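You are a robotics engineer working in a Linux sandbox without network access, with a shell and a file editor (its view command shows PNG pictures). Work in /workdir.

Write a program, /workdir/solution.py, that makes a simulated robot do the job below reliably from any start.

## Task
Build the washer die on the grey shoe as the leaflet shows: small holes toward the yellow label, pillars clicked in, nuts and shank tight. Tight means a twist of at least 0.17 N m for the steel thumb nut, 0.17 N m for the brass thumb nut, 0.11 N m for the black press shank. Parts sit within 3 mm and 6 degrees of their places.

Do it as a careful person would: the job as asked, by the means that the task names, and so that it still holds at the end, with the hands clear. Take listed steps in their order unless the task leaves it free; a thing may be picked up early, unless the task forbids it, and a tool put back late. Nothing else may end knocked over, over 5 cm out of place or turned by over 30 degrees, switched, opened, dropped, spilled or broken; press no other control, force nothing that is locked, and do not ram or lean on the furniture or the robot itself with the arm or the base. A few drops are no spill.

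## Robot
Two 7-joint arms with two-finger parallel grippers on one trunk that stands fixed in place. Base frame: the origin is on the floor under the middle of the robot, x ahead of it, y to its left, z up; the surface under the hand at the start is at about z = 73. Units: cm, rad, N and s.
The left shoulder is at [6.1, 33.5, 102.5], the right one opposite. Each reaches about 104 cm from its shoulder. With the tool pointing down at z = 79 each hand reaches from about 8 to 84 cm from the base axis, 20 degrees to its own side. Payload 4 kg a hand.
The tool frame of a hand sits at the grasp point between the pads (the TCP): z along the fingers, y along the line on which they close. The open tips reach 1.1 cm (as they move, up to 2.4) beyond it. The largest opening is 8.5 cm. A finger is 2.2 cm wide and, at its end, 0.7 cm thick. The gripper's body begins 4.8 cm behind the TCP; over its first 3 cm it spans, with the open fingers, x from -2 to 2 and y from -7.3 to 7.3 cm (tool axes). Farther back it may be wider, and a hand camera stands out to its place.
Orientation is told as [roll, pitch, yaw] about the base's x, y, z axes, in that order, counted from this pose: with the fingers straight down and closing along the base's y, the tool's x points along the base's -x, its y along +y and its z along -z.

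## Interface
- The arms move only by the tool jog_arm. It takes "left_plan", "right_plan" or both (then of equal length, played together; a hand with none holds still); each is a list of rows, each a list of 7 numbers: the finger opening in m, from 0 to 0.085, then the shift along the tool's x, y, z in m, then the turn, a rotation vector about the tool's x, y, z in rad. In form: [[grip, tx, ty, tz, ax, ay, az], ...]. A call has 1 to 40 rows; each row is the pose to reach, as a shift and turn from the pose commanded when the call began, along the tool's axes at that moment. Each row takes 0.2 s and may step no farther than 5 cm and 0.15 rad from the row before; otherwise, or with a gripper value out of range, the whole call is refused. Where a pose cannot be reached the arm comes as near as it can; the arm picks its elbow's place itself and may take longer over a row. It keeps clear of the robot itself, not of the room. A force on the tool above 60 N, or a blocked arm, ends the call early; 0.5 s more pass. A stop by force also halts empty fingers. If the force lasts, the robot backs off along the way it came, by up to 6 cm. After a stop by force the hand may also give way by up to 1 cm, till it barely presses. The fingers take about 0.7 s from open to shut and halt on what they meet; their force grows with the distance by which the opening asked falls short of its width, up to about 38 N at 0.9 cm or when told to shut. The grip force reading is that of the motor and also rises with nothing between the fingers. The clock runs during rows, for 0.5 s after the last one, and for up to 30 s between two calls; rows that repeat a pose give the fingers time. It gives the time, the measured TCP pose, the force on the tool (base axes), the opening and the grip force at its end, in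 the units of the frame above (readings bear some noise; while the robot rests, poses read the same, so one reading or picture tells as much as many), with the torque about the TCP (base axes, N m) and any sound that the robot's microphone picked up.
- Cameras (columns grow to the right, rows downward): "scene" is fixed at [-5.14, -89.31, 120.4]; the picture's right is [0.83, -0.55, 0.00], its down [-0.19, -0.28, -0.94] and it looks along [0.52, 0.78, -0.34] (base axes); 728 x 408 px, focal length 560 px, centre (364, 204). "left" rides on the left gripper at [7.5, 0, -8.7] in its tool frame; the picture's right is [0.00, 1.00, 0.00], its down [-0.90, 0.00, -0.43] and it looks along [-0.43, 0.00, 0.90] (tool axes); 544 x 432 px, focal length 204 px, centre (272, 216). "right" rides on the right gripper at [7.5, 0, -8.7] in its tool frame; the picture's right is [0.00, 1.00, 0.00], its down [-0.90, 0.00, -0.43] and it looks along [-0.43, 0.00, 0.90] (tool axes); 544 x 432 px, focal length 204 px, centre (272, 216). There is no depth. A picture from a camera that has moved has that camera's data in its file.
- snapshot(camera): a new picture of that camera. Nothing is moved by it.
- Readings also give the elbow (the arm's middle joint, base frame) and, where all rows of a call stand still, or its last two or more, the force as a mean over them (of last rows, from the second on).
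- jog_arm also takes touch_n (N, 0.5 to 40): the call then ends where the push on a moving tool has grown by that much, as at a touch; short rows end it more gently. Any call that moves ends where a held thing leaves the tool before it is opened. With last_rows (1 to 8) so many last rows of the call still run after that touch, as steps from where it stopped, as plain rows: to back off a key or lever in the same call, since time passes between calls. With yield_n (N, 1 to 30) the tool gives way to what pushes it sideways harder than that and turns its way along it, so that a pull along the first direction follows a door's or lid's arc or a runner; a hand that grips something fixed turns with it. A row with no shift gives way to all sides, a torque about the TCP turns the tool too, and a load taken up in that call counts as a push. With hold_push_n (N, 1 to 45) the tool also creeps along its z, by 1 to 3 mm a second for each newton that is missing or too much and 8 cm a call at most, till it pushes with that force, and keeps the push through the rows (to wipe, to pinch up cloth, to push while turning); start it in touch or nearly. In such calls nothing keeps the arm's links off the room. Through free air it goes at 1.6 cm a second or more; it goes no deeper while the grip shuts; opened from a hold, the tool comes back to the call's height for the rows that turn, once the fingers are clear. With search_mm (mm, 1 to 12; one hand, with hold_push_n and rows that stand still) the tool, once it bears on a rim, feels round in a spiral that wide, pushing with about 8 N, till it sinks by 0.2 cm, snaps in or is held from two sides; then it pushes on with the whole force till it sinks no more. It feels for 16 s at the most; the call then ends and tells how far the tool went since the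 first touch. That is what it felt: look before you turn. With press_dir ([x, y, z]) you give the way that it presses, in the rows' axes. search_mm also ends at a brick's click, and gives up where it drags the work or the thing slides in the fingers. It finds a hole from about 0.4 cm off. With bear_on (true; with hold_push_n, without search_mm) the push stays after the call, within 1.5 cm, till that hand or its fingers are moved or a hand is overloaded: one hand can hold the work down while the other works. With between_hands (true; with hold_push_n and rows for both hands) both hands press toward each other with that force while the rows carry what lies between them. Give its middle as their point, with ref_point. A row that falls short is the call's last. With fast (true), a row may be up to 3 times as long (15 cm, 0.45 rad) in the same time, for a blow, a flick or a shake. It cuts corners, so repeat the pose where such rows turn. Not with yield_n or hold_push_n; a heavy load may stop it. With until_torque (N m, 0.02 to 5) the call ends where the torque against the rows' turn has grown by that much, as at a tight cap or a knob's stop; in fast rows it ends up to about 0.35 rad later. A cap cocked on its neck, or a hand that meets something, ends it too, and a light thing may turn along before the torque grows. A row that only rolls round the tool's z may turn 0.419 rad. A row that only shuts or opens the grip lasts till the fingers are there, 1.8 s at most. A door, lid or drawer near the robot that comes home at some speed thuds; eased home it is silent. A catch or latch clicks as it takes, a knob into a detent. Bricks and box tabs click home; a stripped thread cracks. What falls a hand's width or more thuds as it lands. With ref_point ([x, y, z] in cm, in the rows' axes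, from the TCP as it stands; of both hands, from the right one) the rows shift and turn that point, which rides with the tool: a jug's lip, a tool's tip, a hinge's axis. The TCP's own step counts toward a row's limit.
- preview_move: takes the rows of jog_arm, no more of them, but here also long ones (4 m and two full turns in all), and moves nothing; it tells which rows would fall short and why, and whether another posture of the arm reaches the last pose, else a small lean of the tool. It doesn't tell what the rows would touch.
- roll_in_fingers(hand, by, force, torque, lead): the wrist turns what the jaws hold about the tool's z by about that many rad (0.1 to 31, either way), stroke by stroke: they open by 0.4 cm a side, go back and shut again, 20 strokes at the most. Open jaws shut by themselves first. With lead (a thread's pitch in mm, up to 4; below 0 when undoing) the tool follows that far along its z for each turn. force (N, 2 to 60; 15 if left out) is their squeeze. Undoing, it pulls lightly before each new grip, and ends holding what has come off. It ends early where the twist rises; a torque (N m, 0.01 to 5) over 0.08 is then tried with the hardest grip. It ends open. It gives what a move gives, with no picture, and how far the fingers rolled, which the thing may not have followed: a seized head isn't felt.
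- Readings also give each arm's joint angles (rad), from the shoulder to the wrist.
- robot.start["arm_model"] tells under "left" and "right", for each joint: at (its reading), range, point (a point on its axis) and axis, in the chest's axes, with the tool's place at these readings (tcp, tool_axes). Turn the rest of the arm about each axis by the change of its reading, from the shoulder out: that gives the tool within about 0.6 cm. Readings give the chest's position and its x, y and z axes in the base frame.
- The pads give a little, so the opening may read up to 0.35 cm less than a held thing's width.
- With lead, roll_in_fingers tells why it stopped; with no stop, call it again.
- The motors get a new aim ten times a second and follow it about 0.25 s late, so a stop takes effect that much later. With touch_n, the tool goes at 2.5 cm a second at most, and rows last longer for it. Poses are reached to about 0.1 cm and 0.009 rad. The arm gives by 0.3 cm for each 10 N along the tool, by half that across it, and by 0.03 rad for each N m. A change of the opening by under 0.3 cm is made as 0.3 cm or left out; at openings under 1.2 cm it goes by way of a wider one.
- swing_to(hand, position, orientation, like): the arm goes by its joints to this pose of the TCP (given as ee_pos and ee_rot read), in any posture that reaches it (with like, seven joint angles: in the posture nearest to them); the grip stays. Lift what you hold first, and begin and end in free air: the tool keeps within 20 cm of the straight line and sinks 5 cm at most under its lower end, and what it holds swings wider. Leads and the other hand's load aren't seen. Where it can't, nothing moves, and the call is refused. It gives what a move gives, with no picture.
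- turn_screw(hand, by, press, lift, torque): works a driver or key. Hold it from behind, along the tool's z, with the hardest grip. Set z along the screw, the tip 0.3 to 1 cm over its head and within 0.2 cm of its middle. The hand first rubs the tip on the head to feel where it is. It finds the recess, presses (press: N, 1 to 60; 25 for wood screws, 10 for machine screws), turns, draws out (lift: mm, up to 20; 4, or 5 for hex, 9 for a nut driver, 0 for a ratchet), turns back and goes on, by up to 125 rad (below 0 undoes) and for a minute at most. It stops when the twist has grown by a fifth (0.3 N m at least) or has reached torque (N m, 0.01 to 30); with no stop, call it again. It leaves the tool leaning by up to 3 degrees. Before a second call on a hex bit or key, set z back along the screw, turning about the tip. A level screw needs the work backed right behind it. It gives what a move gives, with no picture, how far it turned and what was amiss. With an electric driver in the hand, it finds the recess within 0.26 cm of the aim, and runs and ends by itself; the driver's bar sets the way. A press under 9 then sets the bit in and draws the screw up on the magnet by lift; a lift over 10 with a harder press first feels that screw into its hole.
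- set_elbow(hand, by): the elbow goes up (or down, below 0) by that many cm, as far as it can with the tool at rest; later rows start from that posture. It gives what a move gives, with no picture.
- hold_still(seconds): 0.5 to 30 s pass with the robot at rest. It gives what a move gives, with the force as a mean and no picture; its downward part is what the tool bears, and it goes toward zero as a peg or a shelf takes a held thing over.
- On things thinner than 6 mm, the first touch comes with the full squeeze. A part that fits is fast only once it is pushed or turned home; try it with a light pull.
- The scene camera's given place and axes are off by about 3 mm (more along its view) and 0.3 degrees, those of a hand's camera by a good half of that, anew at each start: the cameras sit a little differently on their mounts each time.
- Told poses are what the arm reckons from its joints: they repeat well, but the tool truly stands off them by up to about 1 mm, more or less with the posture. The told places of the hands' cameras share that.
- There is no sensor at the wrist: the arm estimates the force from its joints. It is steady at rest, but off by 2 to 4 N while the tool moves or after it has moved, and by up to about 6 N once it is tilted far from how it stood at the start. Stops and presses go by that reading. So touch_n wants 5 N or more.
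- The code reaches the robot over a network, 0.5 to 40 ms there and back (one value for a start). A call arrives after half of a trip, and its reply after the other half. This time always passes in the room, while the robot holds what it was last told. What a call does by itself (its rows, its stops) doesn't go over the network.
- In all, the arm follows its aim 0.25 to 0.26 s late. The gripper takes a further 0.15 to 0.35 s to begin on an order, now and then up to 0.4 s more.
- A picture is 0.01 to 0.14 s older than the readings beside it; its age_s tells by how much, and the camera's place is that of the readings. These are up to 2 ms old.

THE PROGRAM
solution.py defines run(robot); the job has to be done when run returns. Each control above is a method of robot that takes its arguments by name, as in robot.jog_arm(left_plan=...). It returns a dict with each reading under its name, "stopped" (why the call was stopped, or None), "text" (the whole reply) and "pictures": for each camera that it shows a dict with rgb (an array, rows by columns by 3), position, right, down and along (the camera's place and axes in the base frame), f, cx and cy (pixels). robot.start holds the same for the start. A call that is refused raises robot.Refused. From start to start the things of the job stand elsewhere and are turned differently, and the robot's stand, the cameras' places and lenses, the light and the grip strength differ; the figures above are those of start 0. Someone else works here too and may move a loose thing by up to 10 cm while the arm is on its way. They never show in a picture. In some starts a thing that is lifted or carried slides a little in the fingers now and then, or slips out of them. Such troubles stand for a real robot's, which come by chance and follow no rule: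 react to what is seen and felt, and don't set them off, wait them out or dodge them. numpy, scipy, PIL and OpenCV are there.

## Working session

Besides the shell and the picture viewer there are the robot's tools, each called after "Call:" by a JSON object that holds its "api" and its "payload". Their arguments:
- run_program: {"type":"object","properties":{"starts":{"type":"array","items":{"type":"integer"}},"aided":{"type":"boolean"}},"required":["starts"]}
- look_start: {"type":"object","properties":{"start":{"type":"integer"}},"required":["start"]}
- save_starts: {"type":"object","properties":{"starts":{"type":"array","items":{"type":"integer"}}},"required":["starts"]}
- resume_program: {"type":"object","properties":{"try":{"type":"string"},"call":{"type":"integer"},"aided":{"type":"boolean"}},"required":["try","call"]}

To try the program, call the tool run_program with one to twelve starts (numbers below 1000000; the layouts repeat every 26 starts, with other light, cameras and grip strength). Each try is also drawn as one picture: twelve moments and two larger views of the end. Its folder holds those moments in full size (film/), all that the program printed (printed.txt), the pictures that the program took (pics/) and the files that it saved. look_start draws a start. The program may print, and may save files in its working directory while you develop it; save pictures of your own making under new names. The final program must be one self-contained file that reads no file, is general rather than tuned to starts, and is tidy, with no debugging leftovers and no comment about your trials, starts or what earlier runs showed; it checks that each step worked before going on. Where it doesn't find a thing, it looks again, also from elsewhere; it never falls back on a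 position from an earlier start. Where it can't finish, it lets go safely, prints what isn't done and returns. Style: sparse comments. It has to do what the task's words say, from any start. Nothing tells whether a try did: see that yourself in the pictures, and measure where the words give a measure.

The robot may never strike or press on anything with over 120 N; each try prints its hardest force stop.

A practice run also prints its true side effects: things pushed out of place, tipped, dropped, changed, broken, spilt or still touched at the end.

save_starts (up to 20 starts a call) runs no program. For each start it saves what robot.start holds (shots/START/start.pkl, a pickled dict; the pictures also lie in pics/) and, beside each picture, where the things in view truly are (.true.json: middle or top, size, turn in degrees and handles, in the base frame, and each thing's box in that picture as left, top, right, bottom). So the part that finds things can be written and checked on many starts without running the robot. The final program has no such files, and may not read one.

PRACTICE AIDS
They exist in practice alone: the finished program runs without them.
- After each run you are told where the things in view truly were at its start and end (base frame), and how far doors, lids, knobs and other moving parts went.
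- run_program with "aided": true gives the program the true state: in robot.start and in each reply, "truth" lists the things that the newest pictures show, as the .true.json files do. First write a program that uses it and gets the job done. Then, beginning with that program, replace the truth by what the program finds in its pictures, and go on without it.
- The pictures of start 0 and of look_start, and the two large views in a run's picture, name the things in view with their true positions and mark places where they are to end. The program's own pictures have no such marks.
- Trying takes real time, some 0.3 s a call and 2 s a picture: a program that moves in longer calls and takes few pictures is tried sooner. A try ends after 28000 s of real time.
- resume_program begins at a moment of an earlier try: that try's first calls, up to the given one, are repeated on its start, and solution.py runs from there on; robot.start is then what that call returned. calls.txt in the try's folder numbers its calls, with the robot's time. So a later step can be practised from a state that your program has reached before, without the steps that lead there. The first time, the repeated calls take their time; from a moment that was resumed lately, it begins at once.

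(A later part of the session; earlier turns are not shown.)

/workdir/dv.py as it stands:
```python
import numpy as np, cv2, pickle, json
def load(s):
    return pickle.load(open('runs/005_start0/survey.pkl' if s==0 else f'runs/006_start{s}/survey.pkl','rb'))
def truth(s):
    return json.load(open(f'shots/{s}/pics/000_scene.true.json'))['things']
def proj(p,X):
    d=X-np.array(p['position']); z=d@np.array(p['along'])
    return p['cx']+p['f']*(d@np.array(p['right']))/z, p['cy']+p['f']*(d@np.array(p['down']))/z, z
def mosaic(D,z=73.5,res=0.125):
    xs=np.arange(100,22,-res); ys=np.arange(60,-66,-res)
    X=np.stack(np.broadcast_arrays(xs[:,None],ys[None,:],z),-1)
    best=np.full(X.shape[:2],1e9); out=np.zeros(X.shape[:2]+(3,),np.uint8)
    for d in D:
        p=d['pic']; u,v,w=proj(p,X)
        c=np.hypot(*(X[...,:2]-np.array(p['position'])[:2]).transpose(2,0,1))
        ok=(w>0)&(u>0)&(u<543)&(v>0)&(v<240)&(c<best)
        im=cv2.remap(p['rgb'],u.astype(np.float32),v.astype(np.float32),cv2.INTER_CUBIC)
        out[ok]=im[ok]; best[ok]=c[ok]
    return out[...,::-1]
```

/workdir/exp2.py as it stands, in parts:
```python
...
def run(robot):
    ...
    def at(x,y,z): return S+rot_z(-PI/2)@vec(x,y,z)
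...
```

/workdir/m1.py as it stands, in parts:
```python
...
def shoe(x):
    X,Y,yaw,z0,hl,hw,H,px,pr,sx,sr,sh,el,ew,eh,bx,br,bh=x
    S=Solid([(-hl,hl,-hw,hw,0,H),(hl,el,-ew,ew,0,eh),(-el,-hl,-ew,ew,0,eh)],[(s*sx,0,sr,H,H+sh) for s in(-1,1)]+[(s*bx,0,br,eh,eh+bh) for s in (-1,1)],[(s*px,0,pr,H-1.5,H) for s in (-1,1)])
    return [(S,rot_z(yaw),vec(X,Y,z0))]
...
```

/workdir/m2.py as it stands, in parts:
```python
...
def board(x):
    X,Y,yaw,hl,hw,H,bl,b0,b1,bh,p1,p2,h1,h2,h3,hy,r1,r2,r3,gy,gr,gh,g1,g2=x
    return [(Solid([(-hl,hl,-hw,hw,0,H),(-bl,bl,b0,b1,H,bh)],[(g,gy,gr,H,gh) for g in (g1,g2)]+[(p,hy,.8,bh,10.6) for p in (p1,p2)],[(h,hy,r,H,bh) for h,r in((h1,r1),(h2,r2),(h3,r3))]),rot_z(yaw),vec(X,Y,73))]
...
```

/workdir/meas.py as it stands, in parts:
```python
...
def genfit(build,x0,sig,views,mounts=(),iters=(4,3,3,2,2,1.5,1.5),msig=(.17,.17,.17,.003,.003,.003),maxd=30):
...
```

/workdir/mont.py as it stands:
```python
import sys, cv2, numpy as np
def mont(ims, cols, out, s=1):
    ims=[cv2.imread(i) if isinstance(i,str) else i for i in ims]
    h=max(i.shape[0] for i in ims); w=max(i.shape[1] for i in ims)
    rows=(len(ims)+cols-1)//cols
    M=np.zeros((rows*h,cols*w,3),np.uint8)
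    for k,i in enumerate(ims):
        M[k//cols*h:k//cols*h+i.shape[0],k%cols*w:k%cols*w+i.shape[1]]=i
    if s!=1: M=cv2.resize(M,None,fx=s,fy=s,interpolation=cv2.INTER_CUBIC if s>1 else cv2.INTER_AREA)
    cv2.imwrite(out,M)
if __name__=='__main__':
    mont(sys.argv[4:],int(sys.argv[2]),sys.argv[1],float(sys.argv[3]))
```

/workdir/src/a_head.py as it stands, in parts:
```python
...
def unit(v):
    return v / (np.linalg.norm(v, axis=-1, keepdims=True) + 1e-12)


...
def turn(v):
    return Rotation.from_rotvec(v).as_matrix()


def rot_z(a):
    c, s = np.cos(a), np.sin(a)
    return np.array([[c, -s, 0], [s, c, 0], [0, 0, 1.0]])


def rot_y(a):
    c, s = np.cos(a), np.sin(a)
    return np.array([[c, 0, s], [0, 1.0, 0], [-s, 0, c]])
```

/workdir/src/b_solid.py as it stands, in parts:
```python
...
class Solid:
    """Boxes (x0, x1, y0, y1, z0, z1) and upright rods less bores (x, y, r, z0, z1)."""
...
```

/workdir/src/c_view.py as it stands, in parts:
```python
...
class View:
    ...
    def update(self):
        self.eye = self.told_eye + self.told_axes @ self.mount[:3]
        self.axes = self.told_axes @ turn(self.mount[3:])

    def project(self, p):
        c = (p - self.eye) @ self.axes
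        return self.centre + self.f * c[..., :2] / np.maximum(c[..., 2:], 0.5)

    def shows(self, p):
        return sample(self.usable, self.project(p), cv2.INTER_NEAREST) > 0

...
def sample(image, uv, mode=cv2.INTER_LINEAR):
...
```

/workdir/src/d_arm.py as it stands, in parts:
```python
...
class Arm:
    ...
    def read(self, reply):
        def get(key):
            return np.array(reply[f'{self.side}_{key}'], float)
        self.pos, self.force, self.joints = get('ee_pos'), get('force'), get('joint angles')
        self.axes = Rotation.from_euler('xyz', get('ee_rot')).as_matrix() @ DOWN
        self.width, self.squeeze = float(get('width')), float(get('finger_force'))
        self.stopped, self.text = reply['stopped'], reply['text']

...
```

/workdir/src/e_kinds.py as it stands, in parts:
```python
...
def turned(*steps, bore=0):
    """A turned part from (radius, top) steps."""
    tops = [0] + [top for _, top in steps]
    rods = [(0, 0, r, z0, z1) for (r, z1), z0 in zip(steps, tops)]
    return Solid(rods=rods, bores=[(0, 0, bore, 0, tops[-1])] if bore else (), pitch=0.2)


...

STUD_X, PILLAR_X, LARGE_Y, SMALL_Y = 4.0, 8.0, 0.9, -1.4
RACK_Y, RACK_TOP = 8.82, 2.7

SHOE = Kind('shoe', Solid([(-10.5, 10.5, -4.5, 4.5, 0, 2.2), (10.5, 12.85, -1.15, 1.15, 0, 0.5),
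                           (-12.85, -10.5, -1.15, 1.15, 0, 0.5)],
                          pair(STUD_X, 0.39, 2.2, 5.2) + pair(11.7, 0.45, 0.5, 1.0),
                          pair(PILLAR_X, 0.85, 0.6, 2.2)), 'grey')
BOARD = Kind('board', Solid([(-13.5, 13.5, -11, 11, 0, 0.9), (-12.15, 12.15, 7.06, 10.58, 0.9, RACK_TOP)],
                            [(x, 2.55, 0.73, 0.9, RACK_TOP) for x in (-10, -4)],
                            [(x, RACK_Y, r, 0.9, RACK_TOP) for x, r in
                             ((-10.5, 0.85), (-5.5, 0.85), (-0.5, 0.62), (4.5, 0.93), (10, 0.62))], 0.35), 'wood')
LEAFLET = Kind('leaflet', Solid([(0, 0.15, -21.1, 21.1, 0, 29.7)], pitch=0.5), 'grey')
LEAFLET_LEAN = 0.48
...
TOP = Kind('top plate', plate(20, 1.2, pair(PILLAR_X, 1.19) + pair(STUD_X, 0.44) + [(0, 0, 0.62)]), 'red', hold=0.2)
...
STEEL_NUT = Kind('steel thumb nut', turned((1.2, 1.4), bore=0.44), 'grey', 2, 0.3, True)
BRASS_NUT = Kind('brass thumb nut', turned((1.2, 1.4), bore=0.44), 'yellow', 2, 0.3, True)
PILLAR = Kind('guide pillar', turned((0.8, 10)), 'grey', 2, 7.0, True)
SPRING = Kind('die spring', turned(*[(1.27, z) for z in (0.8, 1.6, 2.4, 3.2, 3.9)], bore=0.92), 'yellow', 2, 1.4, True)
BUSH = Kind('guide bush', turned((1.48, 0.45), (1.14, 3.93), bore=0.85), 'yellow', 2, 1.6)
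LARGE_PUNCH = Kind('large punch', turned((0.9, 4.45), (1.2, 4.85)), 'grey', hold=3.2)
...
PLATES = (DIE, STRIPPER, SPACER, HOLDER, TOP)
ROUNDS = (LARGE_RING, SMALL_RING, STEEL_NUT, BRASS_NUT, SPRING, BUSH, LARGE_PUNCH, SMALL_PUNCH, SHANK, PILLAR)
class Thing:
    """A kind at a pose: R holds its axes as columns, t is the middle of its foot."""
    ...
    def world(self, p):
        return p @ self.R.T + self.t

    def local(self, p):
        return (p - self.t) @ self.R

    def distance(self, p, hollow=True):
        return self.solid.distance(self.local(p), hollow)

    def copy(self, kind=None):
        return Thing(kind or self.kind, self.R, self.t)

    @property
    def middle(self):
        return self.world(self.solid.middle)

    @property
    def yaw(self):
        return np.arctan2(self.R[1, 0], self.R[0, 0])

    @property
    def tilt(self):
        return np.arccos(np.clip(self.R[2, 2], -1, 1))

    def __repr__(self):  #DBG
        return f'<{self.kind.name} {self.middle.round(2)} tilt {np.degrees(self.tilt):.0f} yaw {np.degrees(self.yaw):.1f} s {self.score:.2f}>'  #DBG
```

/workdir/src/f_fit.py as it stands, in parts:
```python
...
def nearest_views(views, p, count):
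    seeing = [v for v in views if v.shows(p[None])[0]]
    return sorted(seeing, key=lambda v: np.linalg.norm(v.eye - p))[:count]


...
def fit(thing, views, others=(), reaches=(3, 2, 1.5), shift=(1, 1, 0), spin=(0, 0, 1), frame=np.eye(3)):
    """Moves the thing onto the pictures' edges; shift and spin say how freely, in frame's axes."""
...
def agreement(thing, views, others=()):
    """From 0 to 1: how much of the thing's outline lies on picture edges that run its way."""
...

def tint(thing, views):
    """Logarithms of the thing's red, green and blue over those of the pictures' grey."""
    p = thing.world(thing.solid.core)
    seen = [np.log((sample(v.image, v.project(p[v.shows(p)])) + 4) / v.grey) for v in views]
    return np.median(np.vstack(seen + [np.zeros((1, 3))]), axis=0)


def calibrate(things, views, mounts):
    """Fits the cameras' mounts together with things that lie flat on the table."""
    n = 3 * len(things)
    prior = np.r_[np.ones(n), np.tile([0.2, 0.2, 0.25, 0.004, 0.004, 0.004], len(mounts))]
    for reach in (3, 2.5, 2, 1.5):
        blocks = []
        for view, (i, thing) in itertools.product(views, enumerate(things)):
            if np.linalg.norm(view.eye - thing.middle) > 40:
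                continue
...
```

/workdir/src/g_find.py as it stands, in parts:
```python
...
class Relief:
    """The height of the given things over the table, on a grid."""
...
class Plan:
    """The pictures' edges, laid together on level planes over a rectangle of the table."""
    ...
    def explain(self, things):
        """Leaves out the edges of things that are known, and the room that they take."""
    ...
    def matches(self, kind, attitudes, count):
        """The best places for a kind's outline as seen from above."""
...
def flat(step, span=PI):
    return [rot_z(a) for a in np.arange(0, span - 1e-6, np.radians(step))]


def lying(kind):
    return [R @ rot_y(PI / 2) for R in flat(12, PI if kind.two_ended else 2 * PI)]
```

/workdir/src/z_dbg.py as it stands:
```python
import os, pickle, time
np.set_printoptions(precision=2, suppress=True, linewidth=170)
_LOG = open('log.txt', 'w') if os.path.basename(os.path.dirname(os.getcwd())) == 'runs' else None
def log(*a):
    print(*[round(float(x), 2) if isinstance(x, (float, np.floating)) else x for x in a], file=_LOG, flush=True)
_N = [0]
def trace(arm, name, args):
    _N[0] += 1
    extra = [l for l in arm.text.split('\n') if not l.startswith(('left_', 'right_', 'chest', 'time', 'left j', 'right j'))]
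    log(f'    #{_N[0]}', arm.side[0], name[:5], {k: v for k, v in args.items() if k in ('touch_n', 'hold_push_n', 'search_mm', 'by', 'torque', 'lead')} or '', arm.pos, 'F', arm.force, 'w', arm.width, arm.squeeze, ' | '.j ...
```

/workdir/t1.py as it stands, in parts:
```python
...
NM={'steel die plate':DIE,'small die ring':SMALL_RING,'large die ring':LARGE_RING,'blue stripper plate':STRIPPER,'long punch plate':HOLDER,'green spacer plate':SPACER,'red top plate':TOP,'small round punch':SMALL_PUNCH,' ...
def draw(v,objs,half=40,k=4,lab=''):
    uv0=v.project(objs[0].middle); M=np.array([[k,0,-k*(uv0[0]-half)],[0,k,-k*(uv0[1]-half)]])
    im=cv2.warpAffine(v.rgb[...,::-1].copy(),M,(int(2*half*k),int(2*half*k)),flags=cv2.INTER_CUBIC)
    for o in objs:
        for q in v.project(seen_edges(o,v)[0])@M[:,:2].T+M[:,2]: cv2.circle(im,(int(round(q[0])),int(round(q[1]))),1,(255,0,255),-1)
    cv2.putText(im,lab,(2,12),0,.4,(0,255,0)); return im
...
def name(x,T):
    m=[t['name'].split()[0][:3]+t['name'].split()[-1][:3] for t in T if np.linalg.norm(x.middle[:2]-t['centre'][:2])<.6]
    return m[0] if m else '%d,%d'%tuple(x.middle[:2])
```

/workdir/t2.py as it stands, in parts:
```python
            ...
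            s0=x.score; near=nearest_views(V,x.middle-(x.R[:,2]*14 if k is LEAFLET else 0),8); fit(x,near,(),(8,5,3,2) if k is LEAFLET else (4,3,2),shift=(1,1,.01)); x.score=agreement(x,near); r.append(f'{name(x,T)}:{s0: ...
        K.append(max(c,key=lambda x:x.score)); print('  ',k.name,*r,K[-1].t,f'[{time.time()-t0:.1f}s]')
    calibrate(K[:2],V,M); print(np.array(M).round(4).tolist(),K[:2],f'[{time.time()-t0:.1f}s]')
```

```bash
cd /workdir && python3 - <<'EOF'
p='src/f_fit.py'; s=open(p).read()
a=s.index('def tint('); b=s.index('def calibrate(')
s=s[:a]+'''def tint(points, views):
    """Lightness, yellowness and redness at these points, as logarithms over the pictures' grey."""
    seen = [np.log((sample(v.image, v.project(points[v.shows(points)])) + 4) / v.grey) for v in views]
    r, g, b = np.vstack(seen + [np.zeros((1, 3))]).T
    yellow = (r + g) / 2 - b
    return np.median([(r + g + b) / 3, yellow, r - g - 0.36 * yellow], axis=1)


def likeness(thing, views, others=()):
    low, high = np.array(COLOURS[thing.kind.colour]).T
    seen = tint(thing.world(thing.solid.core), views)
    off = (seen - np.clip(seen, low, high)) / (0.4, 0.2, 0.1)
    return agreement(thing, views, others) * np.exp(-0.5 * off @ off)


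'''+s[b:]
open(p,'w').write(s)
p='src/e_kinds.py'; s=open(p).read()
s=s.replace('''STUD_X, PILLAR_X''','''# Ranges of lightness, yellowness and redness.
COLOURS = {'grey': ((-0.65, 2), (-0.25, 0.22), (-0.08, 0.1)), 'black': ((-4, -0.45), (-0.25, 0.25), (-0.08, 0.1)),
           'brass': ((-2, 2), (0.35, 2), (-0.08, 0.12)), 'yellow': ((-2, 2), (0.65, 2), (-0.5, -0.11)),
           'red': ((-2, 2), (0, 2), (0.4, 2)), 'green': ((-2, 2), (-0.25, 0.4), (-1, -0.25)),
           'blue': ((-2, 2), (-2, -0.35), (-0.4, 0.1)), 'any': ((-9, 9),) * 3}
STUD_X, PILLAR_X''',1)
s=s.replace("0.35), 'wood')","0.35), 'any')").replace("pitch=0.5), 'grey')","pitch=0.5), 'any')")
s=s.replace("bore=0.44), 'yellow'","bore=0.44), 'brass'").replace("bore=0.85), 'yellow'","bore=0.85), 'brass'")
s=s.replace("turned((0.8, 10)), 'grey'","turned((0.8, 10)), 'any'")
s=s.replace("""RACK_Y, RACK_TOP = 8.82, 2.7""","""RACK_Y, RACK_FLOOR, RACK_TOP = 8.82, 0.9, 2.7""")
s=s.replace("""    def __repr__""","""    @property
    def level(self):
        return abs(self.R[2, 2]) > 0.998

    def __repr__""")
open(p,'w').write(s)
EOF
cat > src/h_scene.py <<'EOF'
def clash(thing, others):
    """Whether the thing would reach into the table or into another thing."""
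    p = thing.world(thing.solid.core)
    near = [o for o in others if o is not thing and o.distance(thing.middle, False) < thing.solid.radius]
    return p[:, 2].min() < TABLE - 0.3 or any(
        (o.distance(p) < -0.15).mean() > 0.08 or (thing.distance(o.world(o.solid.core), False) < -0.1).mean() > 0.08
        for o in near)


def settle(thing, views, others, ground):
    """The best fit near this pose: level on what is under it, or else tilted."""
    views = nearest_views(views, thing.middle, 5)
    if not thing.level:
        fit(thing, views, others, (4, 3, 2, 1.5), (1, 1, 0.3), (0.15, 0.15, 0.5))
        thing.score = likeness(thing, views, others)
        return thing
    fit(thing, views, others, (4, 3, 2, 1.5))
    thing.score = likeness(thing, views, others)
    outline = thing.world(thing.solid.points)
    under = ground.at(outline, 0.25)
    if np.ptp(under) < 0.3 or under.max() > thing.middle[2] + 1.5 or thing.kind.height > 2:
        return thing
    uphill = unit(((under - under.mean()) @ (outline - thing.middle)) * (1, 1, 0))
    for angle in (0.3, 0.7):
        tilted = thing.copy()
        tilted.R = turn(np.cross(uphill, UP) * min(angle, angle * 2 / thing.solid.radius)) @ thing.R
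        tilted.t = thing.middle - tilted.R @ thing.solid.middle
        tilted.t[2] += under.min() - tilted.world(thing.solid.points)[:, 2].min()
        fit(tilted, views, others, (4, 3, 2, 1.5), (1, 1, 0.3), (0.3, 0.3, 0.3))
        tilted.score = likeness(tilted, views, others) - 0.05
        if tilted.score > thing.score and tilted.tilt > 0.07 and not clash(tilted, others):
            thing = tilted
    return thing


class Scene:
    """What is known to be on the table."""

    def __init__(self):
        self.things = []
        self.shoe = self.board = None

    def of(self, kind):
        return [t for t in self.things if t.kind is kind]

    def missing(self, kinds=PLATES + ROUNDS):
        return [k for k in kinds if len(self.of(k)) < k.count]

    def others(self, *things):
        return [t for t in self.things if t not in things]

    def find_fixtures(self, plan):
        def best(found, reaches=(4, 3, 2)):
            for thing in found[:3]:
                views = nearest_views(plan.views, thing.world(thing.solid.middle * (1, 1, 0)), 8)
                thing.score = agreement(fit(thing, views, reaches=reaches), views)
            found = [t for t in found[:3] if t.score > 0.25]
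            self.things += [max(found, key=lambda t: t.score)] if found else []
            return self.things[-1] if found else None

        self.things = []
        plan.explain([])
        self.shoe = best(plan.matches(SHOE, flat(3), 3))
        self.board = best(plan.matches(BOARD, flat(3, 2 * PI), 3))
        if self.shoe is None or self.board is None:
            return False
        leaning = [rot_z(a) @ rot_y(LEAFLET_LEAN) for a in np.radians(np.arange(-20, 21))]
        best([t for t in plan.matches(LEAFLET, leaning, 60) if t.t[0] > self.shoe.t[0] + 8], (8, 5, 3, 2))
        return self.face_label(plan.views)

    def face_label(self, views):
        """Turns the shoe's model so that the label is on its -y side."""
        yellow = []
        for side in (-1, 1):
            face = self.shoe.world(np.array([(x, 4.5 * side, z) for x in range(-4, 5) for z in (0.6, 1.1, 1.6)]))
            facing = [v for v in views if side * unit(self.shoe.local(v.eye) - (0, 4.5 * side, 1))[1] > 0.25]
            yellow.append(tint(face, nearest_views(facing, face[13], 4))[1])
        log('label', yellow)  #DBG
        if yellow[1] > yellow[0]:
            self.shoe.R = self.shoe.R @ rot_z(PI)
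        return max(yellow) > 0.25

    def find(self, plan):
        """Adds the missing parts that the plan shows, the plain poses first."""
        def candidates(kinds, attitudes, count):
            plan.explain(self.things)
            ground = Relief(self.things)
            return [settle(thing, plan.views, self.things, ground)
                    for kind in self.missing(kinds) for group in attitudes(kind)
                    for thing in plan.matches(kind, group, count)]

        def odd(kind):
            return [lying(kind)] + ([] if kind.two_ended else [[rot_y(PI)]])

        for x in (-10.5, -5.5) if self.missing([PILLAR]) else ():
            pillar = Thing(PILLAR, np.eye(3), self.board.world(vec(x, RACK_Y, RACK_FLOOR)))
            views = nearest_views(plan.views, pillar.middle, 5)
            pillar.score = likeness(fit(pillar, views, self.things, shift=(0.1, 0.1, 0)), views, self.things)
            self.accept([pillar], 0.35)
        if self.missing(PLATES):
            found = candidates(PLATES, lambda kind: [flat(4)], 4)
            for thing in found[:]:
                found.append(Thing(thing.kind, thing.R @ rot_z(PI), thing.t))
                found[-1].score = likeness(found[-1], nearest_views(plan.views, thing.middle, 5), self.things)
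            self.accept(found, 0.4)
        if self.missing(ROUNDS):
            found = candidates(ROUNDS, lambda kind: [flat(360)], 14)
            self.accept(found, 0.5)
            self.accept(found + candidates(ROUNDS, odd, 6), 0.3)

    def accept(self, found, least):
        for thing in sorted(found, key=lambda t: -t.score):
            if thing.score > least and thing not in self.things and not clash(thing, self.things):
                if self.missing([thing.kind]):
                    self.things.append(thing)
                elif least < 0.35:  #DBG
                    log('      rival', thing)  #DBG
EOF
sed -i 's/\[a-g\]/[a-h]/' t1.py
cat > t4.py <<'EOF'
from t1 import *
for s in map(int,sys.argv[1:]):
    V,M=views(s); T=truth(s); t0=time.time(); P=Plan(V,(22,-64),(101,58)); print('START',s)
    S=Scene(); ok=S.find_fixtures(P); calibrate(S.things[:2],V,M); S.find(P)
    print(ok,'missing',[k.name for k in S.missing()],f'[{time.time()-t0:.1f}s]')
    ims=[]
    for x in S.things:
        m=[t for t in T if NM[t['name']] is x.kind and np.linalg.norm(x.middle[:2]-t['centre'][:2])<.6]
        if m:
            t=m[0]; T.remove(t); e=x.middle-t['centre']; dy=0 if x.kind.round else (np.degrees(x.yaw)-t['yaw']+180)%360-180
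            if abs(e).max()>.2 or x.score<.5 or abs(np.degrees(x.tilt)-t['tilt'])>4 or (abs(dy)>1 and x.kind is not TOP): print('   ',x,'err',e.round(2),'tilt',t['tilt'],'dyaw %.1f'%dy)
        elif x.kind.round and x.kind is not PILLAR: ims.append(draw(nearest_views(V,x.middle,2)[-1],[x],25,3,f'{s} {x.kind.name[:9]} {x.score:.2f}'))
    print('   unmatched truth',[(t['name'],t['centre'],t['tilt']) for t in T])
    pickle.dump(([(x.kind.name,x.R,x.t) for x in S.things],M,ims),open(f'v/scene{s}.pkl','wb'))
EOF
(python3 t4.py 0 1 2 3 4 5 6 > v/o1.txt 2>&1 & python3 t4.py 7 8 9 10 11 12 > v/o2.txt 2>&1; wait); cat v/o1.txt v/o2.txt | cut -c1-200
```

```text
START 0
label [np.float64(0.0), np.float64(0.8992496281862259)]
<string>:6: RuntimeWarning: Mean of empty slice.
numpy/_core/_methods.py:144: RuntimeWarning: invalid value encountered in scalar divide
  ret = ret.dtype.type(ret / rcount)
      rival <small die ring [ 65.65 -41.01  74.4 ] tilt 0 yaw 0.0 s 0.53>
      rival <steel thumb nut [95.85 17.5  74.21] tilt 57 yaw -5.1 s 0.46>
      rival <steel thumb nut [95.77 19.6  74.21] tilt 57 yaw -1.1 s 0.44>
      rival <steel thumb nut [76.65 23.06 76.32] tilt 83 yaw 1.5 s 0.32>
True missing [] [76.3s]
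   unmatched truth []
START 1
label [np.float64(0.0), np.float64(0.686591386795044)]
      rival <small die ring [48.85 13.02 73.6 ] tilt 0 yaw 0.0 s 0.48>
      rival <steel thumb nut [ 33.05 -57.6   74.32] tilt 86 yaw -0.5 s 0.47>
      rival <small die ring [ 32.76 -57.27  73.39] tilt 92 yaw 180.0 s 0.45>
      rival <small die ring [ 33.92 -57.28  73.42] tilt 88 yaw -7.4 s 0.33>
True missing ['die spring'] [90.4s]
    <guide pillar [70.08 -9.98 78.9 ] tilt 0 yaw -0.5 s 0.38> err [ 0.08  0.02 -0.  ] tilt 0 dyaw 0.0
    <stripper plate [44.32 40.3  73.5 ] tilt 0 yaw -69.6 s 0.85> err [ 0.02  0.4  -0.  ] tilt 0 dyaw 0.4
    <top plate [58.73 37.15 73.6 ] tilt 0 yaw -70.2 s 0.84> err [0.03 0.45 0.  ] tilt 0 dyaw -0.2
    <punch plate [70.72 38.77 75.1 ] tilt 0 yaw -92.2 s 0.75> err [ 0.02  0.37 -0.  ] tilt 0 dyaw -0.2
    <die plate [69.7  17.55 73.6 ] tilt 0 yaw -8.8 s 0.71> err [0.1  0.35 0.  ] tilt 0 dyaw 0.2
    <spacer plate [35.94 12.52 73.4 ] tilt 0 yaw 11.0 s 0.60> err [0.04 0.42 0.  ] tilt 0 dyaw 0.0
    <steel thumb nut [71.47 -1.62 73.7 ] tilt 0 yaw 0.0 s 0.50> err [ 0.07 -0.02 -0.  ] tilt 0 dyaw 0.0
    <die spring [55.68 -7.1  75.75] tilt 0 yaw 0.0 s 0.45> err [ 0.08  0.   -0.15] tilt 0 dyaw 0.0
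    <large punch [ 46.49 -11.15  75.42] tilt 0 yaw 0.0 s 0.34> err [-0.01 -0.05  0.02] tilt 0 dyaw 0.0
   unmatched truth [('small die ring', [48.8, 13.0, 73.6], 0), ('yellow die spring', [60.8, -36.9, 74.3], 90)]
START 2
label [np.float64(0.0), np.float64(0.8985452055931091)]
      rival <brass thumb nut [71.48  0.5  73.7 ] tilt 0 yaw -0.0 s 0.43>
True missing [] [76.6s]
    <guide pillar [70.22 -6.96 78.9 ] tilt 0 yaw -1.0 s 0.38> err [ 0.02 -0.06 -0.  ] tilt 0 dyaw 0.0
    <large die ring [ 51.13 -14.74  74.4 ] tilt 0 yaw 0.0 s 0.81> err [ 0.03 -0.24 -0.1 ] tilt 0 dyaw 0.0
   unmatched truth []
START 3
label [np.float64(0.0), np.float64(0.8800774812698364)]
      rival <small die ring [ 76.47 -46.97  73.6 ] tilt 0 yaw 0.0 s 0.49>
True missing [] [65.5s]
    <guide pillar [ 69.93 -24.95  78.9 ] tilt 0 yaw 0.4 s 0.49> err [-0.07  0.05 -0.  ] tilt 0 dyaw 0.0
   unmatched truth []
START 4
label [np.float64(-0.2243133564479649), np.float64(0.4890214800834656)]
      rival <small die ring [ 78.85 -17.03  73.6 ] tilt 0 yaw 0.0 s 0.47>
True missing [] [80.3s]
    <small punch [ 37.21 -29.7   75.43] tilt 0 yaw 0.0 s 0.49> err [-0.09  0.    0.03] tilt 0 dyaw 0.0
   unmatched truth []
START 5
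label [np.float64(0.0), np.float64(0.8155114054679871)]
      rival <guide bush [ 80.63 -18.83  74.97] tilt 0 yaw -0.0 s 0.62>
      rival <small punch [ 34.   -58.51  73.56] tilt 100 yaw -89.1 s 0.38>
      rival <brass thumb nut [ 80.5  -19.04  73.7 ] tilt 0 yaw -0.0 s 0.34>
      rival <small punch [ 44.68 -58.53  73.39] tilt 96 yaw -94.2 s 0.33>
      rival <small punch [ 53.29 -11.73  76.23] tilt 0 yaw 0.0 s 0.32>
True missing ['die spring'] [91.5s]
    <large punch [ 50.92 -29.01  76.23] tilt 0 yaw 0.0 s 0.46> err [ 0.02 -0.01 -0.07] tilt 0 dyaw 0.0
   unmatched truth [('small round punch', [53.3, -11.7, 76.3], 0), ('yellow die spring', [43.9, -23.4, 75.0], 0), ('yellow die spring', [46.4, -18.0, 74.2], 90), ('brass guide bush', [80.5, -18.8, 75.
START 6
label [np.float64(0.0), np.float64(0.8302088975906372)]
      rival <small punch [ 69.96 -17.66  75.42] tilt 0 yaw 0.0 s 0.42>
      rival <small punch [ 52.85 -17.98  75.42] tilt 0 yaw 0.0 s 0.39>
      rival <large punch [95.74  9.9  75.43] tilt 0 yaw 0.1 s 0.33>
      rival <small punch [ 79.2  -10.17  75.76] tilt 96 yaw -101.0 s 0.32>
      rival <small punch [ 79.22 -16.11  75.87] tilt 92 yaw 97.5 s 0.31>
True missing [] [82.6s]
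    <guide pillar [ 69.91 -24.98  78.9 ] tilt 0 yaw -1.7 s 0.46> err [-0.09  0.02 -0.  ] tilt 0 dyaw 0.0
    <large die ring [ 49.6  -33.68  74.16] tilt 51 yaw 0.4 s 0.55> err [-0.1  -0.08 -0.04] tilt 39 dyaw 0.0
    <large punch [ 63.9  -13.61  75.42] tilt 0 yaw -0.0 s 0.47> err [-0.1  -0.01  0.02] tilt 0 dyaw 0.0
   unmatched truth [('small round punch', [70.0, -17.5, 75.4], 0)]
START 7
label [np.float64(0.0), np.float64(0.5843796730041504)]
<string>:6: RuntimeWarning: Mean of empty slice.
numpy/_core/_methods.py:144: RuntimeWarning: invalid value encountered in scalar divide
  ret = ret.dtype.type(ret / rcount)
      rival <small die ring [63.71 -3.45 74.24] tilt 62 yaw 16.2 s 0.46>
      rival <small punch [51.74  3.44 75.42] tilt 0 yaw 0.0 s 0.40>
True missing [] [79.2s]
    <guide pillar [74.96 -9.87 78.9 ] tilt 0 yaw -1.8 s 0.45> err [-0.04  0.13  0.  ] tilt 0 dyaw 0.0
    <small punch [ 39.84 -22.81  75.43] tilt 0 yaw 0.0 s 0.43> err [ 0.04 -0.01  0.03] tilt 0 dyaw 0.0
   unmatched truth []
START 8
label [np.float64(0.0), np.float64(0.53631991147995)]
      rival <small die ring [ 95.61 -34.07  73.6 ] tilt 0 yaw -0.0 s 0.53>
      rival <brass thumb nut [ 67.33 -48.24  73.7 ] tilt 0 yaw -0.0 s 0.37>
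True missing ['press shank'] [73.0s]
   unmatched truth []
START 9
label [np.float64(0.0), np.float64(0.7561338543891907)]
      rival <small die ring [66.3  -2.43 73.6 ] tilt 0 yaw -0.0 s 0.46>
True missing ['press shank'] [70.6s]
    <spacer plate [69.39 10.6  73.4 ] tilt 0 yaw 99.2 s 0.48> err [-0.01 -0.    0.  ] tilt 0 dyaw -179.8
   unmatched truth []
START 10
label [np.float64(0.0), np.float64(0.49436265230178833)]
      rival <small punch [ 81.16 -58.33  74.2 ] tilt 95 yaw -91.7 s 0.38>
      rival <small punch [ 69.46 -58.43  73.47] tilt 96 yaw -95.2 s 0.34>
      rival <steel thumb nut [ 78.17 -33.84  74.5 ] tilt 0 yaw -0.0 s 0.33>
True missing ['die spring', 'press shank'] [84.6s]
    <large punch [ 38.47 -13.93  75.42] tilt 0 yaw -0.0 s 0.47> err [-0.03  0.07  0.02] tilt 0 dyaw 0.0
    <small punch [56.51  6.62 75.42] tilt 0 yaw -0.0 s 0.42> err [0.01 0.02 0.02] tilt 0 dyaw 0.0
   unmatched truth [('yellow die spring', [57.3, -4.3, 74.3], 90)]
START 11
label [np.float64(0.0), np.float64(0.8924314603209496)]
      rival <small die ring [ 82.48 -17.04  73.6 ] tilt 0 yaw 0.0 s 0.44>
True missing [] [73.0s]
    <guide pillar [ 69.96 -14.9   78.9 ] tilt 0 yaw -1.6 s 0.44> err [-0.04  0.1  -0.  ] tilt 0 dyaw 0.0
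   unmatched truth []
START 12
label [np.float64(0.0), np.float64(0.8628344461321831)]
      rival <large punch [95.92 -3.37 75.42] tilt 0 yaw 0.0 s 0.58>
      rival <small die ring [69.51 -6.96 73.6 ] tilt 0 yaw -0.0 s 0.46>
True missing [] [82.5s]
    <small punch [46.33 -0.35 75.42] tilt 0 yaw -0.0 s 0.41> err [ 0.03 -0.05  0.02] tilt 0 dyaw 0.0
   unmatched truth []
```

```bash
cd /workdir && cat > t5.py <<'EOF'
from t1 import *
K={k.name:k for k in PLATES+ROUNDS+(SHOE,BOARD,LEAFLET)}
ims=[]
for s in range(13): ims+=pickle.load(open(f'v/scene{s}.pkl','rb'))[2]
mont(ims,10,'v/a.png')
ims=[]
for s,p in ((1,(60.8,-36.9,74.3)),(5,(46.4,-18,74.2)),(5,(43.9,-23.4,75)),(5,(80.5,-18.8,75)),(10,(57.3,-4.3,74.3)),(8,(49.8,-36.6,74.2)),(10,(77,-34,76))):
    V,M=views(s); x=Thing(SPRING,np.eye(3),vec(*p)-SPRING.solid.middle); x.solid=SPRING.solid
    for v in nearest_views(V,x.middle,3):
        uv=v.project(x.middle); ims.append(cv2.warpAffine(v.rgb[...,::-1].copy(),np.array([[4,0,-4*(uv[0]-27)],[0,4,-4*(uv[1]-27)]]),(216,216),flags=cv2.INTER_CUBIC))
mont(ims,7,'v/b.png')
EOF
python3 t5.py
```

```text
(no output)
```

View /workdir/v/a.png

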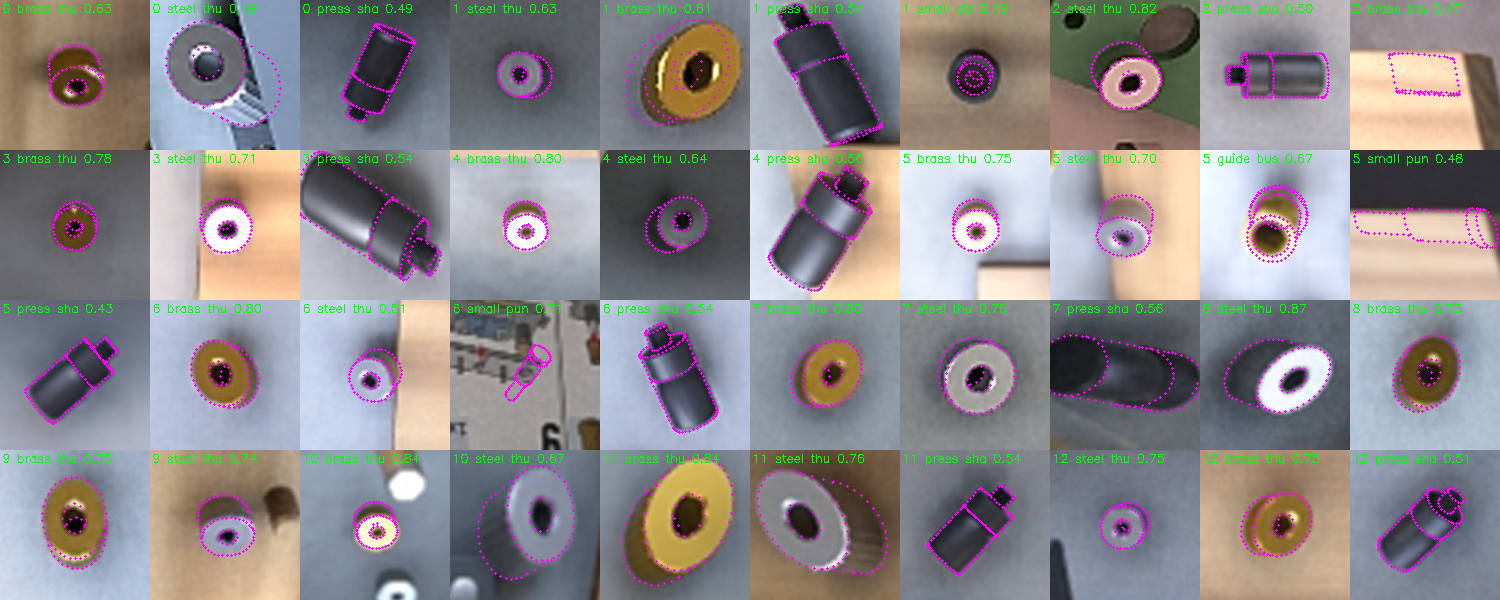

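View /workdir/v/b.png

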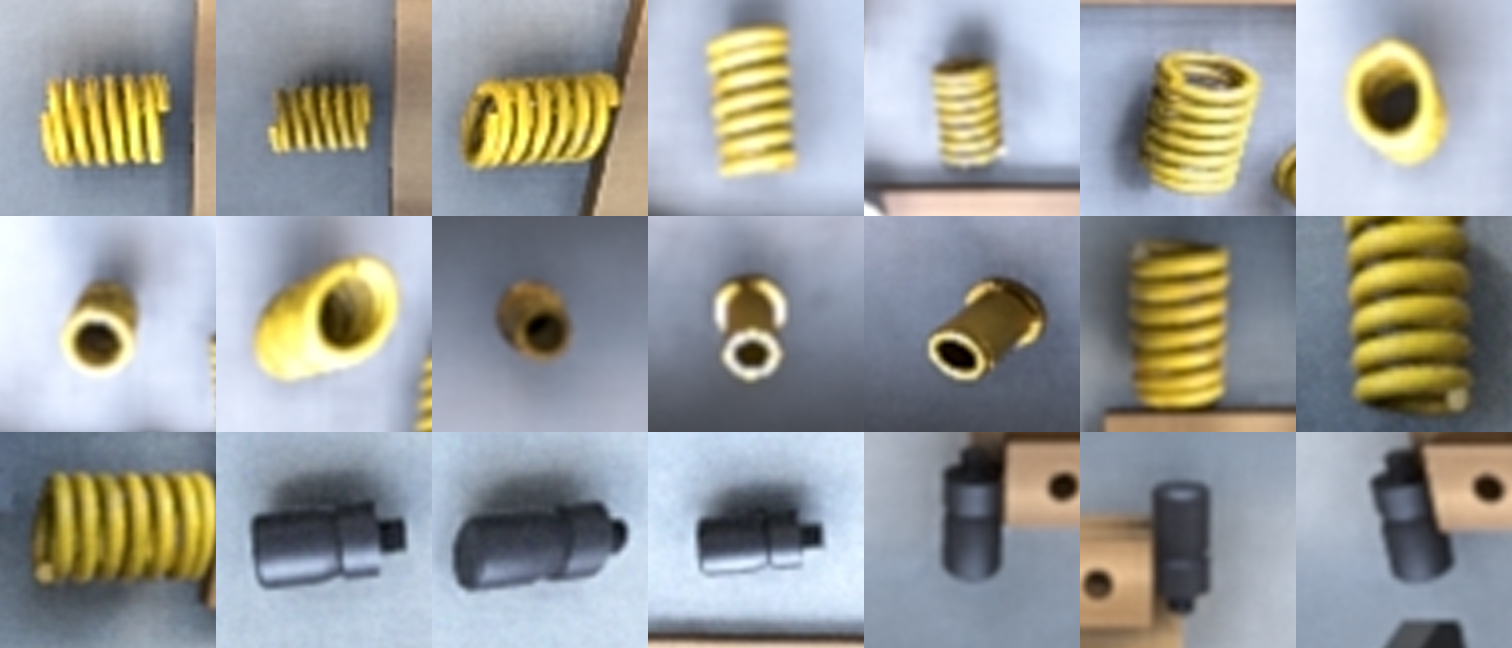

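```bash
cd /workdir && cat > m4.py <<'EOF'
from t1 import *
K={k.name:k for k in PLATES+ROUNDS+(SHOE,BOARD,LEAFLET)}
import meas
res=[]
for s in (0,2,3,4,6,7,11,12):
    L,M0,_=pickle.load(open(f'v/scene{s}.pkl','rb')); V,M=views(s)
    for m,m0 in zip(M,M0): m+=m0
    for v in V: v.update()
    n,R,t=[l for l in L if l[0]=='press shank'][0]; x=Thing(SHANK,R,t); print(s,x)
    def build(q): return [(Solid(rods=[(0,0,q[5],0,q[6]),(0,0,q[7],q[6],q[8]),(0,0,q[9],q[8],q[10])],pitch=.2),turn(vec(0,0,q[3]))@R@rot_y(q[4]),t+q[:3])]
    q=meas.genfit(build,[0,0,0,0,0,.5,.9,1.22,2.25,1.18,5.2],[.3,.3,.2,.1,.05,.1,.2,.1,.2,.1,.2],nearest_views(V,x.middle,6),iters=(2,2,1.5,1.5),maxd=45); print(q.round(2))
EOF
python3 m4.py 2>&1 | grep -v medres; cat > t6.py <<'EOF'
from t1 import *
import cProfile,pstats
V,M=views(1); P=Plan(V,(22,-64),(101,58)); S=Scene(); S.find_fixtures(P); print(S.things)
for i in range(3):
    calibrate(S.things[:2],V,M); print(np.array(M).round(4).tolist(),S.things[:2])
ims=[draw(V[i],S.things[:2],130,1.7) for i in (4,10,15,16,17,30)]
mont(ims,3,'v/a.png')
cProfile.run('S.find(P)','v/prof'); pstats.Stats('v/prof').sort_stats('cumtime').print_stats(14)
EOF
python3 t6.py 2>&1 | cut -c1-200 | grep -v '^$'
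```

```text
0 <press shank [ 79.25 -25.48  74.32] tilt 91 yaw 153.9 s 0.00>
[ 0.04 -0.03 -0.08  0.   -0.01  0.52  0.94  1.19  2.19  1.2   5.03]
2 <press shank [ 79.15 -20.95  74.44] tilt 90 yaw 99.8 s 0.00>
[ 0.   -0.14 -0.01 -0.   -0.    0.52  0.87  1.22  2.12  1.21  5.04]
3 <press shank [ 43.27 -28.76  74.33] tilt 89 yaw -120.3 s 0.00>
[-0.04 -0.05 -0.04  0.   -0.01  0.54  0.94  1.22  2.14  1.2   5.04]
4 <press shank [ 63.9  -47.28  75.17] tilt 91 yaw 136.4 s 0.00>
[ 0.02 -0.02 -0.01  0.   -0.02  0.52  0.94  1.2   2.17  1.19  5.03]
6 <press shank [ 42.49 -31.83  74.19] tilt 91 yaw -154.0 s 0.00>
[ 0.04  0.03 -0.01 -0.   -0.    0.55  0.95  1.2   2.31  1.18  5.1 ]
7 <press shank [ 85.07 -11.42  74.31] tilt 89 yaw 169.0 s 0.00>
[-0.09  0.03  0.01  0.    0.    0.55  0.94  1.21  2.12  1.18  5.1 ]
11 <press shank [ 79.3  -37.3   74.29] tilt 88 yaw 137.6 s 0.00>
[-0.07  0.05  0.01 -0.    0.01  0.51  0.94  1.22  2.1   1.19  5.08]
12 <press shank [ 77.09 -44.25  74.23] tilt 91 yaw 135.7 s 0.00>
[ 0.05 -0.06 -0.05  0.   -0.03  0.49  0.92  1.19  2.15  1.21  5.03]
label [np.float64(0.0), np.float64(0.686591386795044)]
<string>:6: RuntimeWarning: Mean of empty slice.
numpy/_core/_methods.py:144: RuntimeWarning: invalid value encountered in scalar divide
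  ret = ret.dtype.type(ret / rcount)
[<shoe [57.27  9.52 75.6 ] tilt 0 yaw -89.9 s 0.31>, <board [ 61.63 -20.63  74.35] tilt 0 yaw -89.9 s 0.49>, <leaflet [84.96 24.01 86.21] tilt 28 yaw -1.0 s 0.66>]
[[-0.0962, 0.0097, 0.0495, 0.0025, -0.0032, 0.0025], [0.0138, -0.3487, -0.1027, 0.0003, 0.0027, 0.003]] [<shoe [57.25  9.39 75.6 ] tilt 0 yaw -90.0 s 0.31>, <board [ 61.26 -20.52  74.35] tilt 0 yaw -8
[[-0.4875, -0.0053, 0.0609, 0.0026, -0.0024, 0.0028], [0.0172, -0.3683, -0.1138, 0.0003, 0.0021, 0.0035]] [<shoe [57.24  9.02 75.6 ] tilt 0 yaw -90.0 s 0.31>, <board [ 61.23 -20.54  74.35] tilt 0 yaw 
[[-0.4917, -0.0057, 0.062, 0.0026, -0.0024, 0.0028], [0.0188, -0.3692, -0.1137, 0.0002, 0.002, 0.0035]] [<shoe [57.24  9.02 75.6 ] tilt 0 yaw -90.0 s 0.31>, <board [ 61.23 -20.54  74.35] tilt 0 yaw -9
      rival <small die ring [ 56.82 -24.52  74.4 ] tilt 0 yaw 0.0 s 0.49>
Sun Jan  3 01:55:32 2027    v/prof
         4625478 function calls (4625475 primitive calls) in 63.956 seconds
   Ordered by: cumulative time
   List reduced from 308 to 14 due to restriction <14>
   ncalls  tottime  percall  cumtime  percall filename:lineno(function)
        1    0.000    0.000   63.955   63.955 {built-in method builtins.exec}
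        1    0.000    0.000   63.955   63.955 <string>:1(<module>)
        1    0.001    0.001   63.955   63.955 <string>:83(find)
        3    0.003    0.001   63.457   21.152 <string>:85(candidates)
       19    1.325    0.070   49.544    2.608 <string>:74(matches)
   188605    1.391    0.000   40.223    0.000 {built-in method builtins.sum}
     5439    0.069    0.000   37.183    0.007 <string>:103(<genexpr>)
     3626   37.113    0.010   37.113    0.010 {filter2D}
      176    0.005    0.000   12.383    0.070 <string>:10(settle)
     4817    0.437    0.000   10.804    0.002 <string>:8(seen_edges)
      178    0.081    0.000    9.958    0.056 <string>:38(fit)
     7906    0.650    0.000    7.723    0.001 <string>:70(hides)
     1813    1.760    0.001    7.669    0.004 <string>:51(plane)
    39442    1.376    0.000    6.728    0.000 <string>:36(distance)
```

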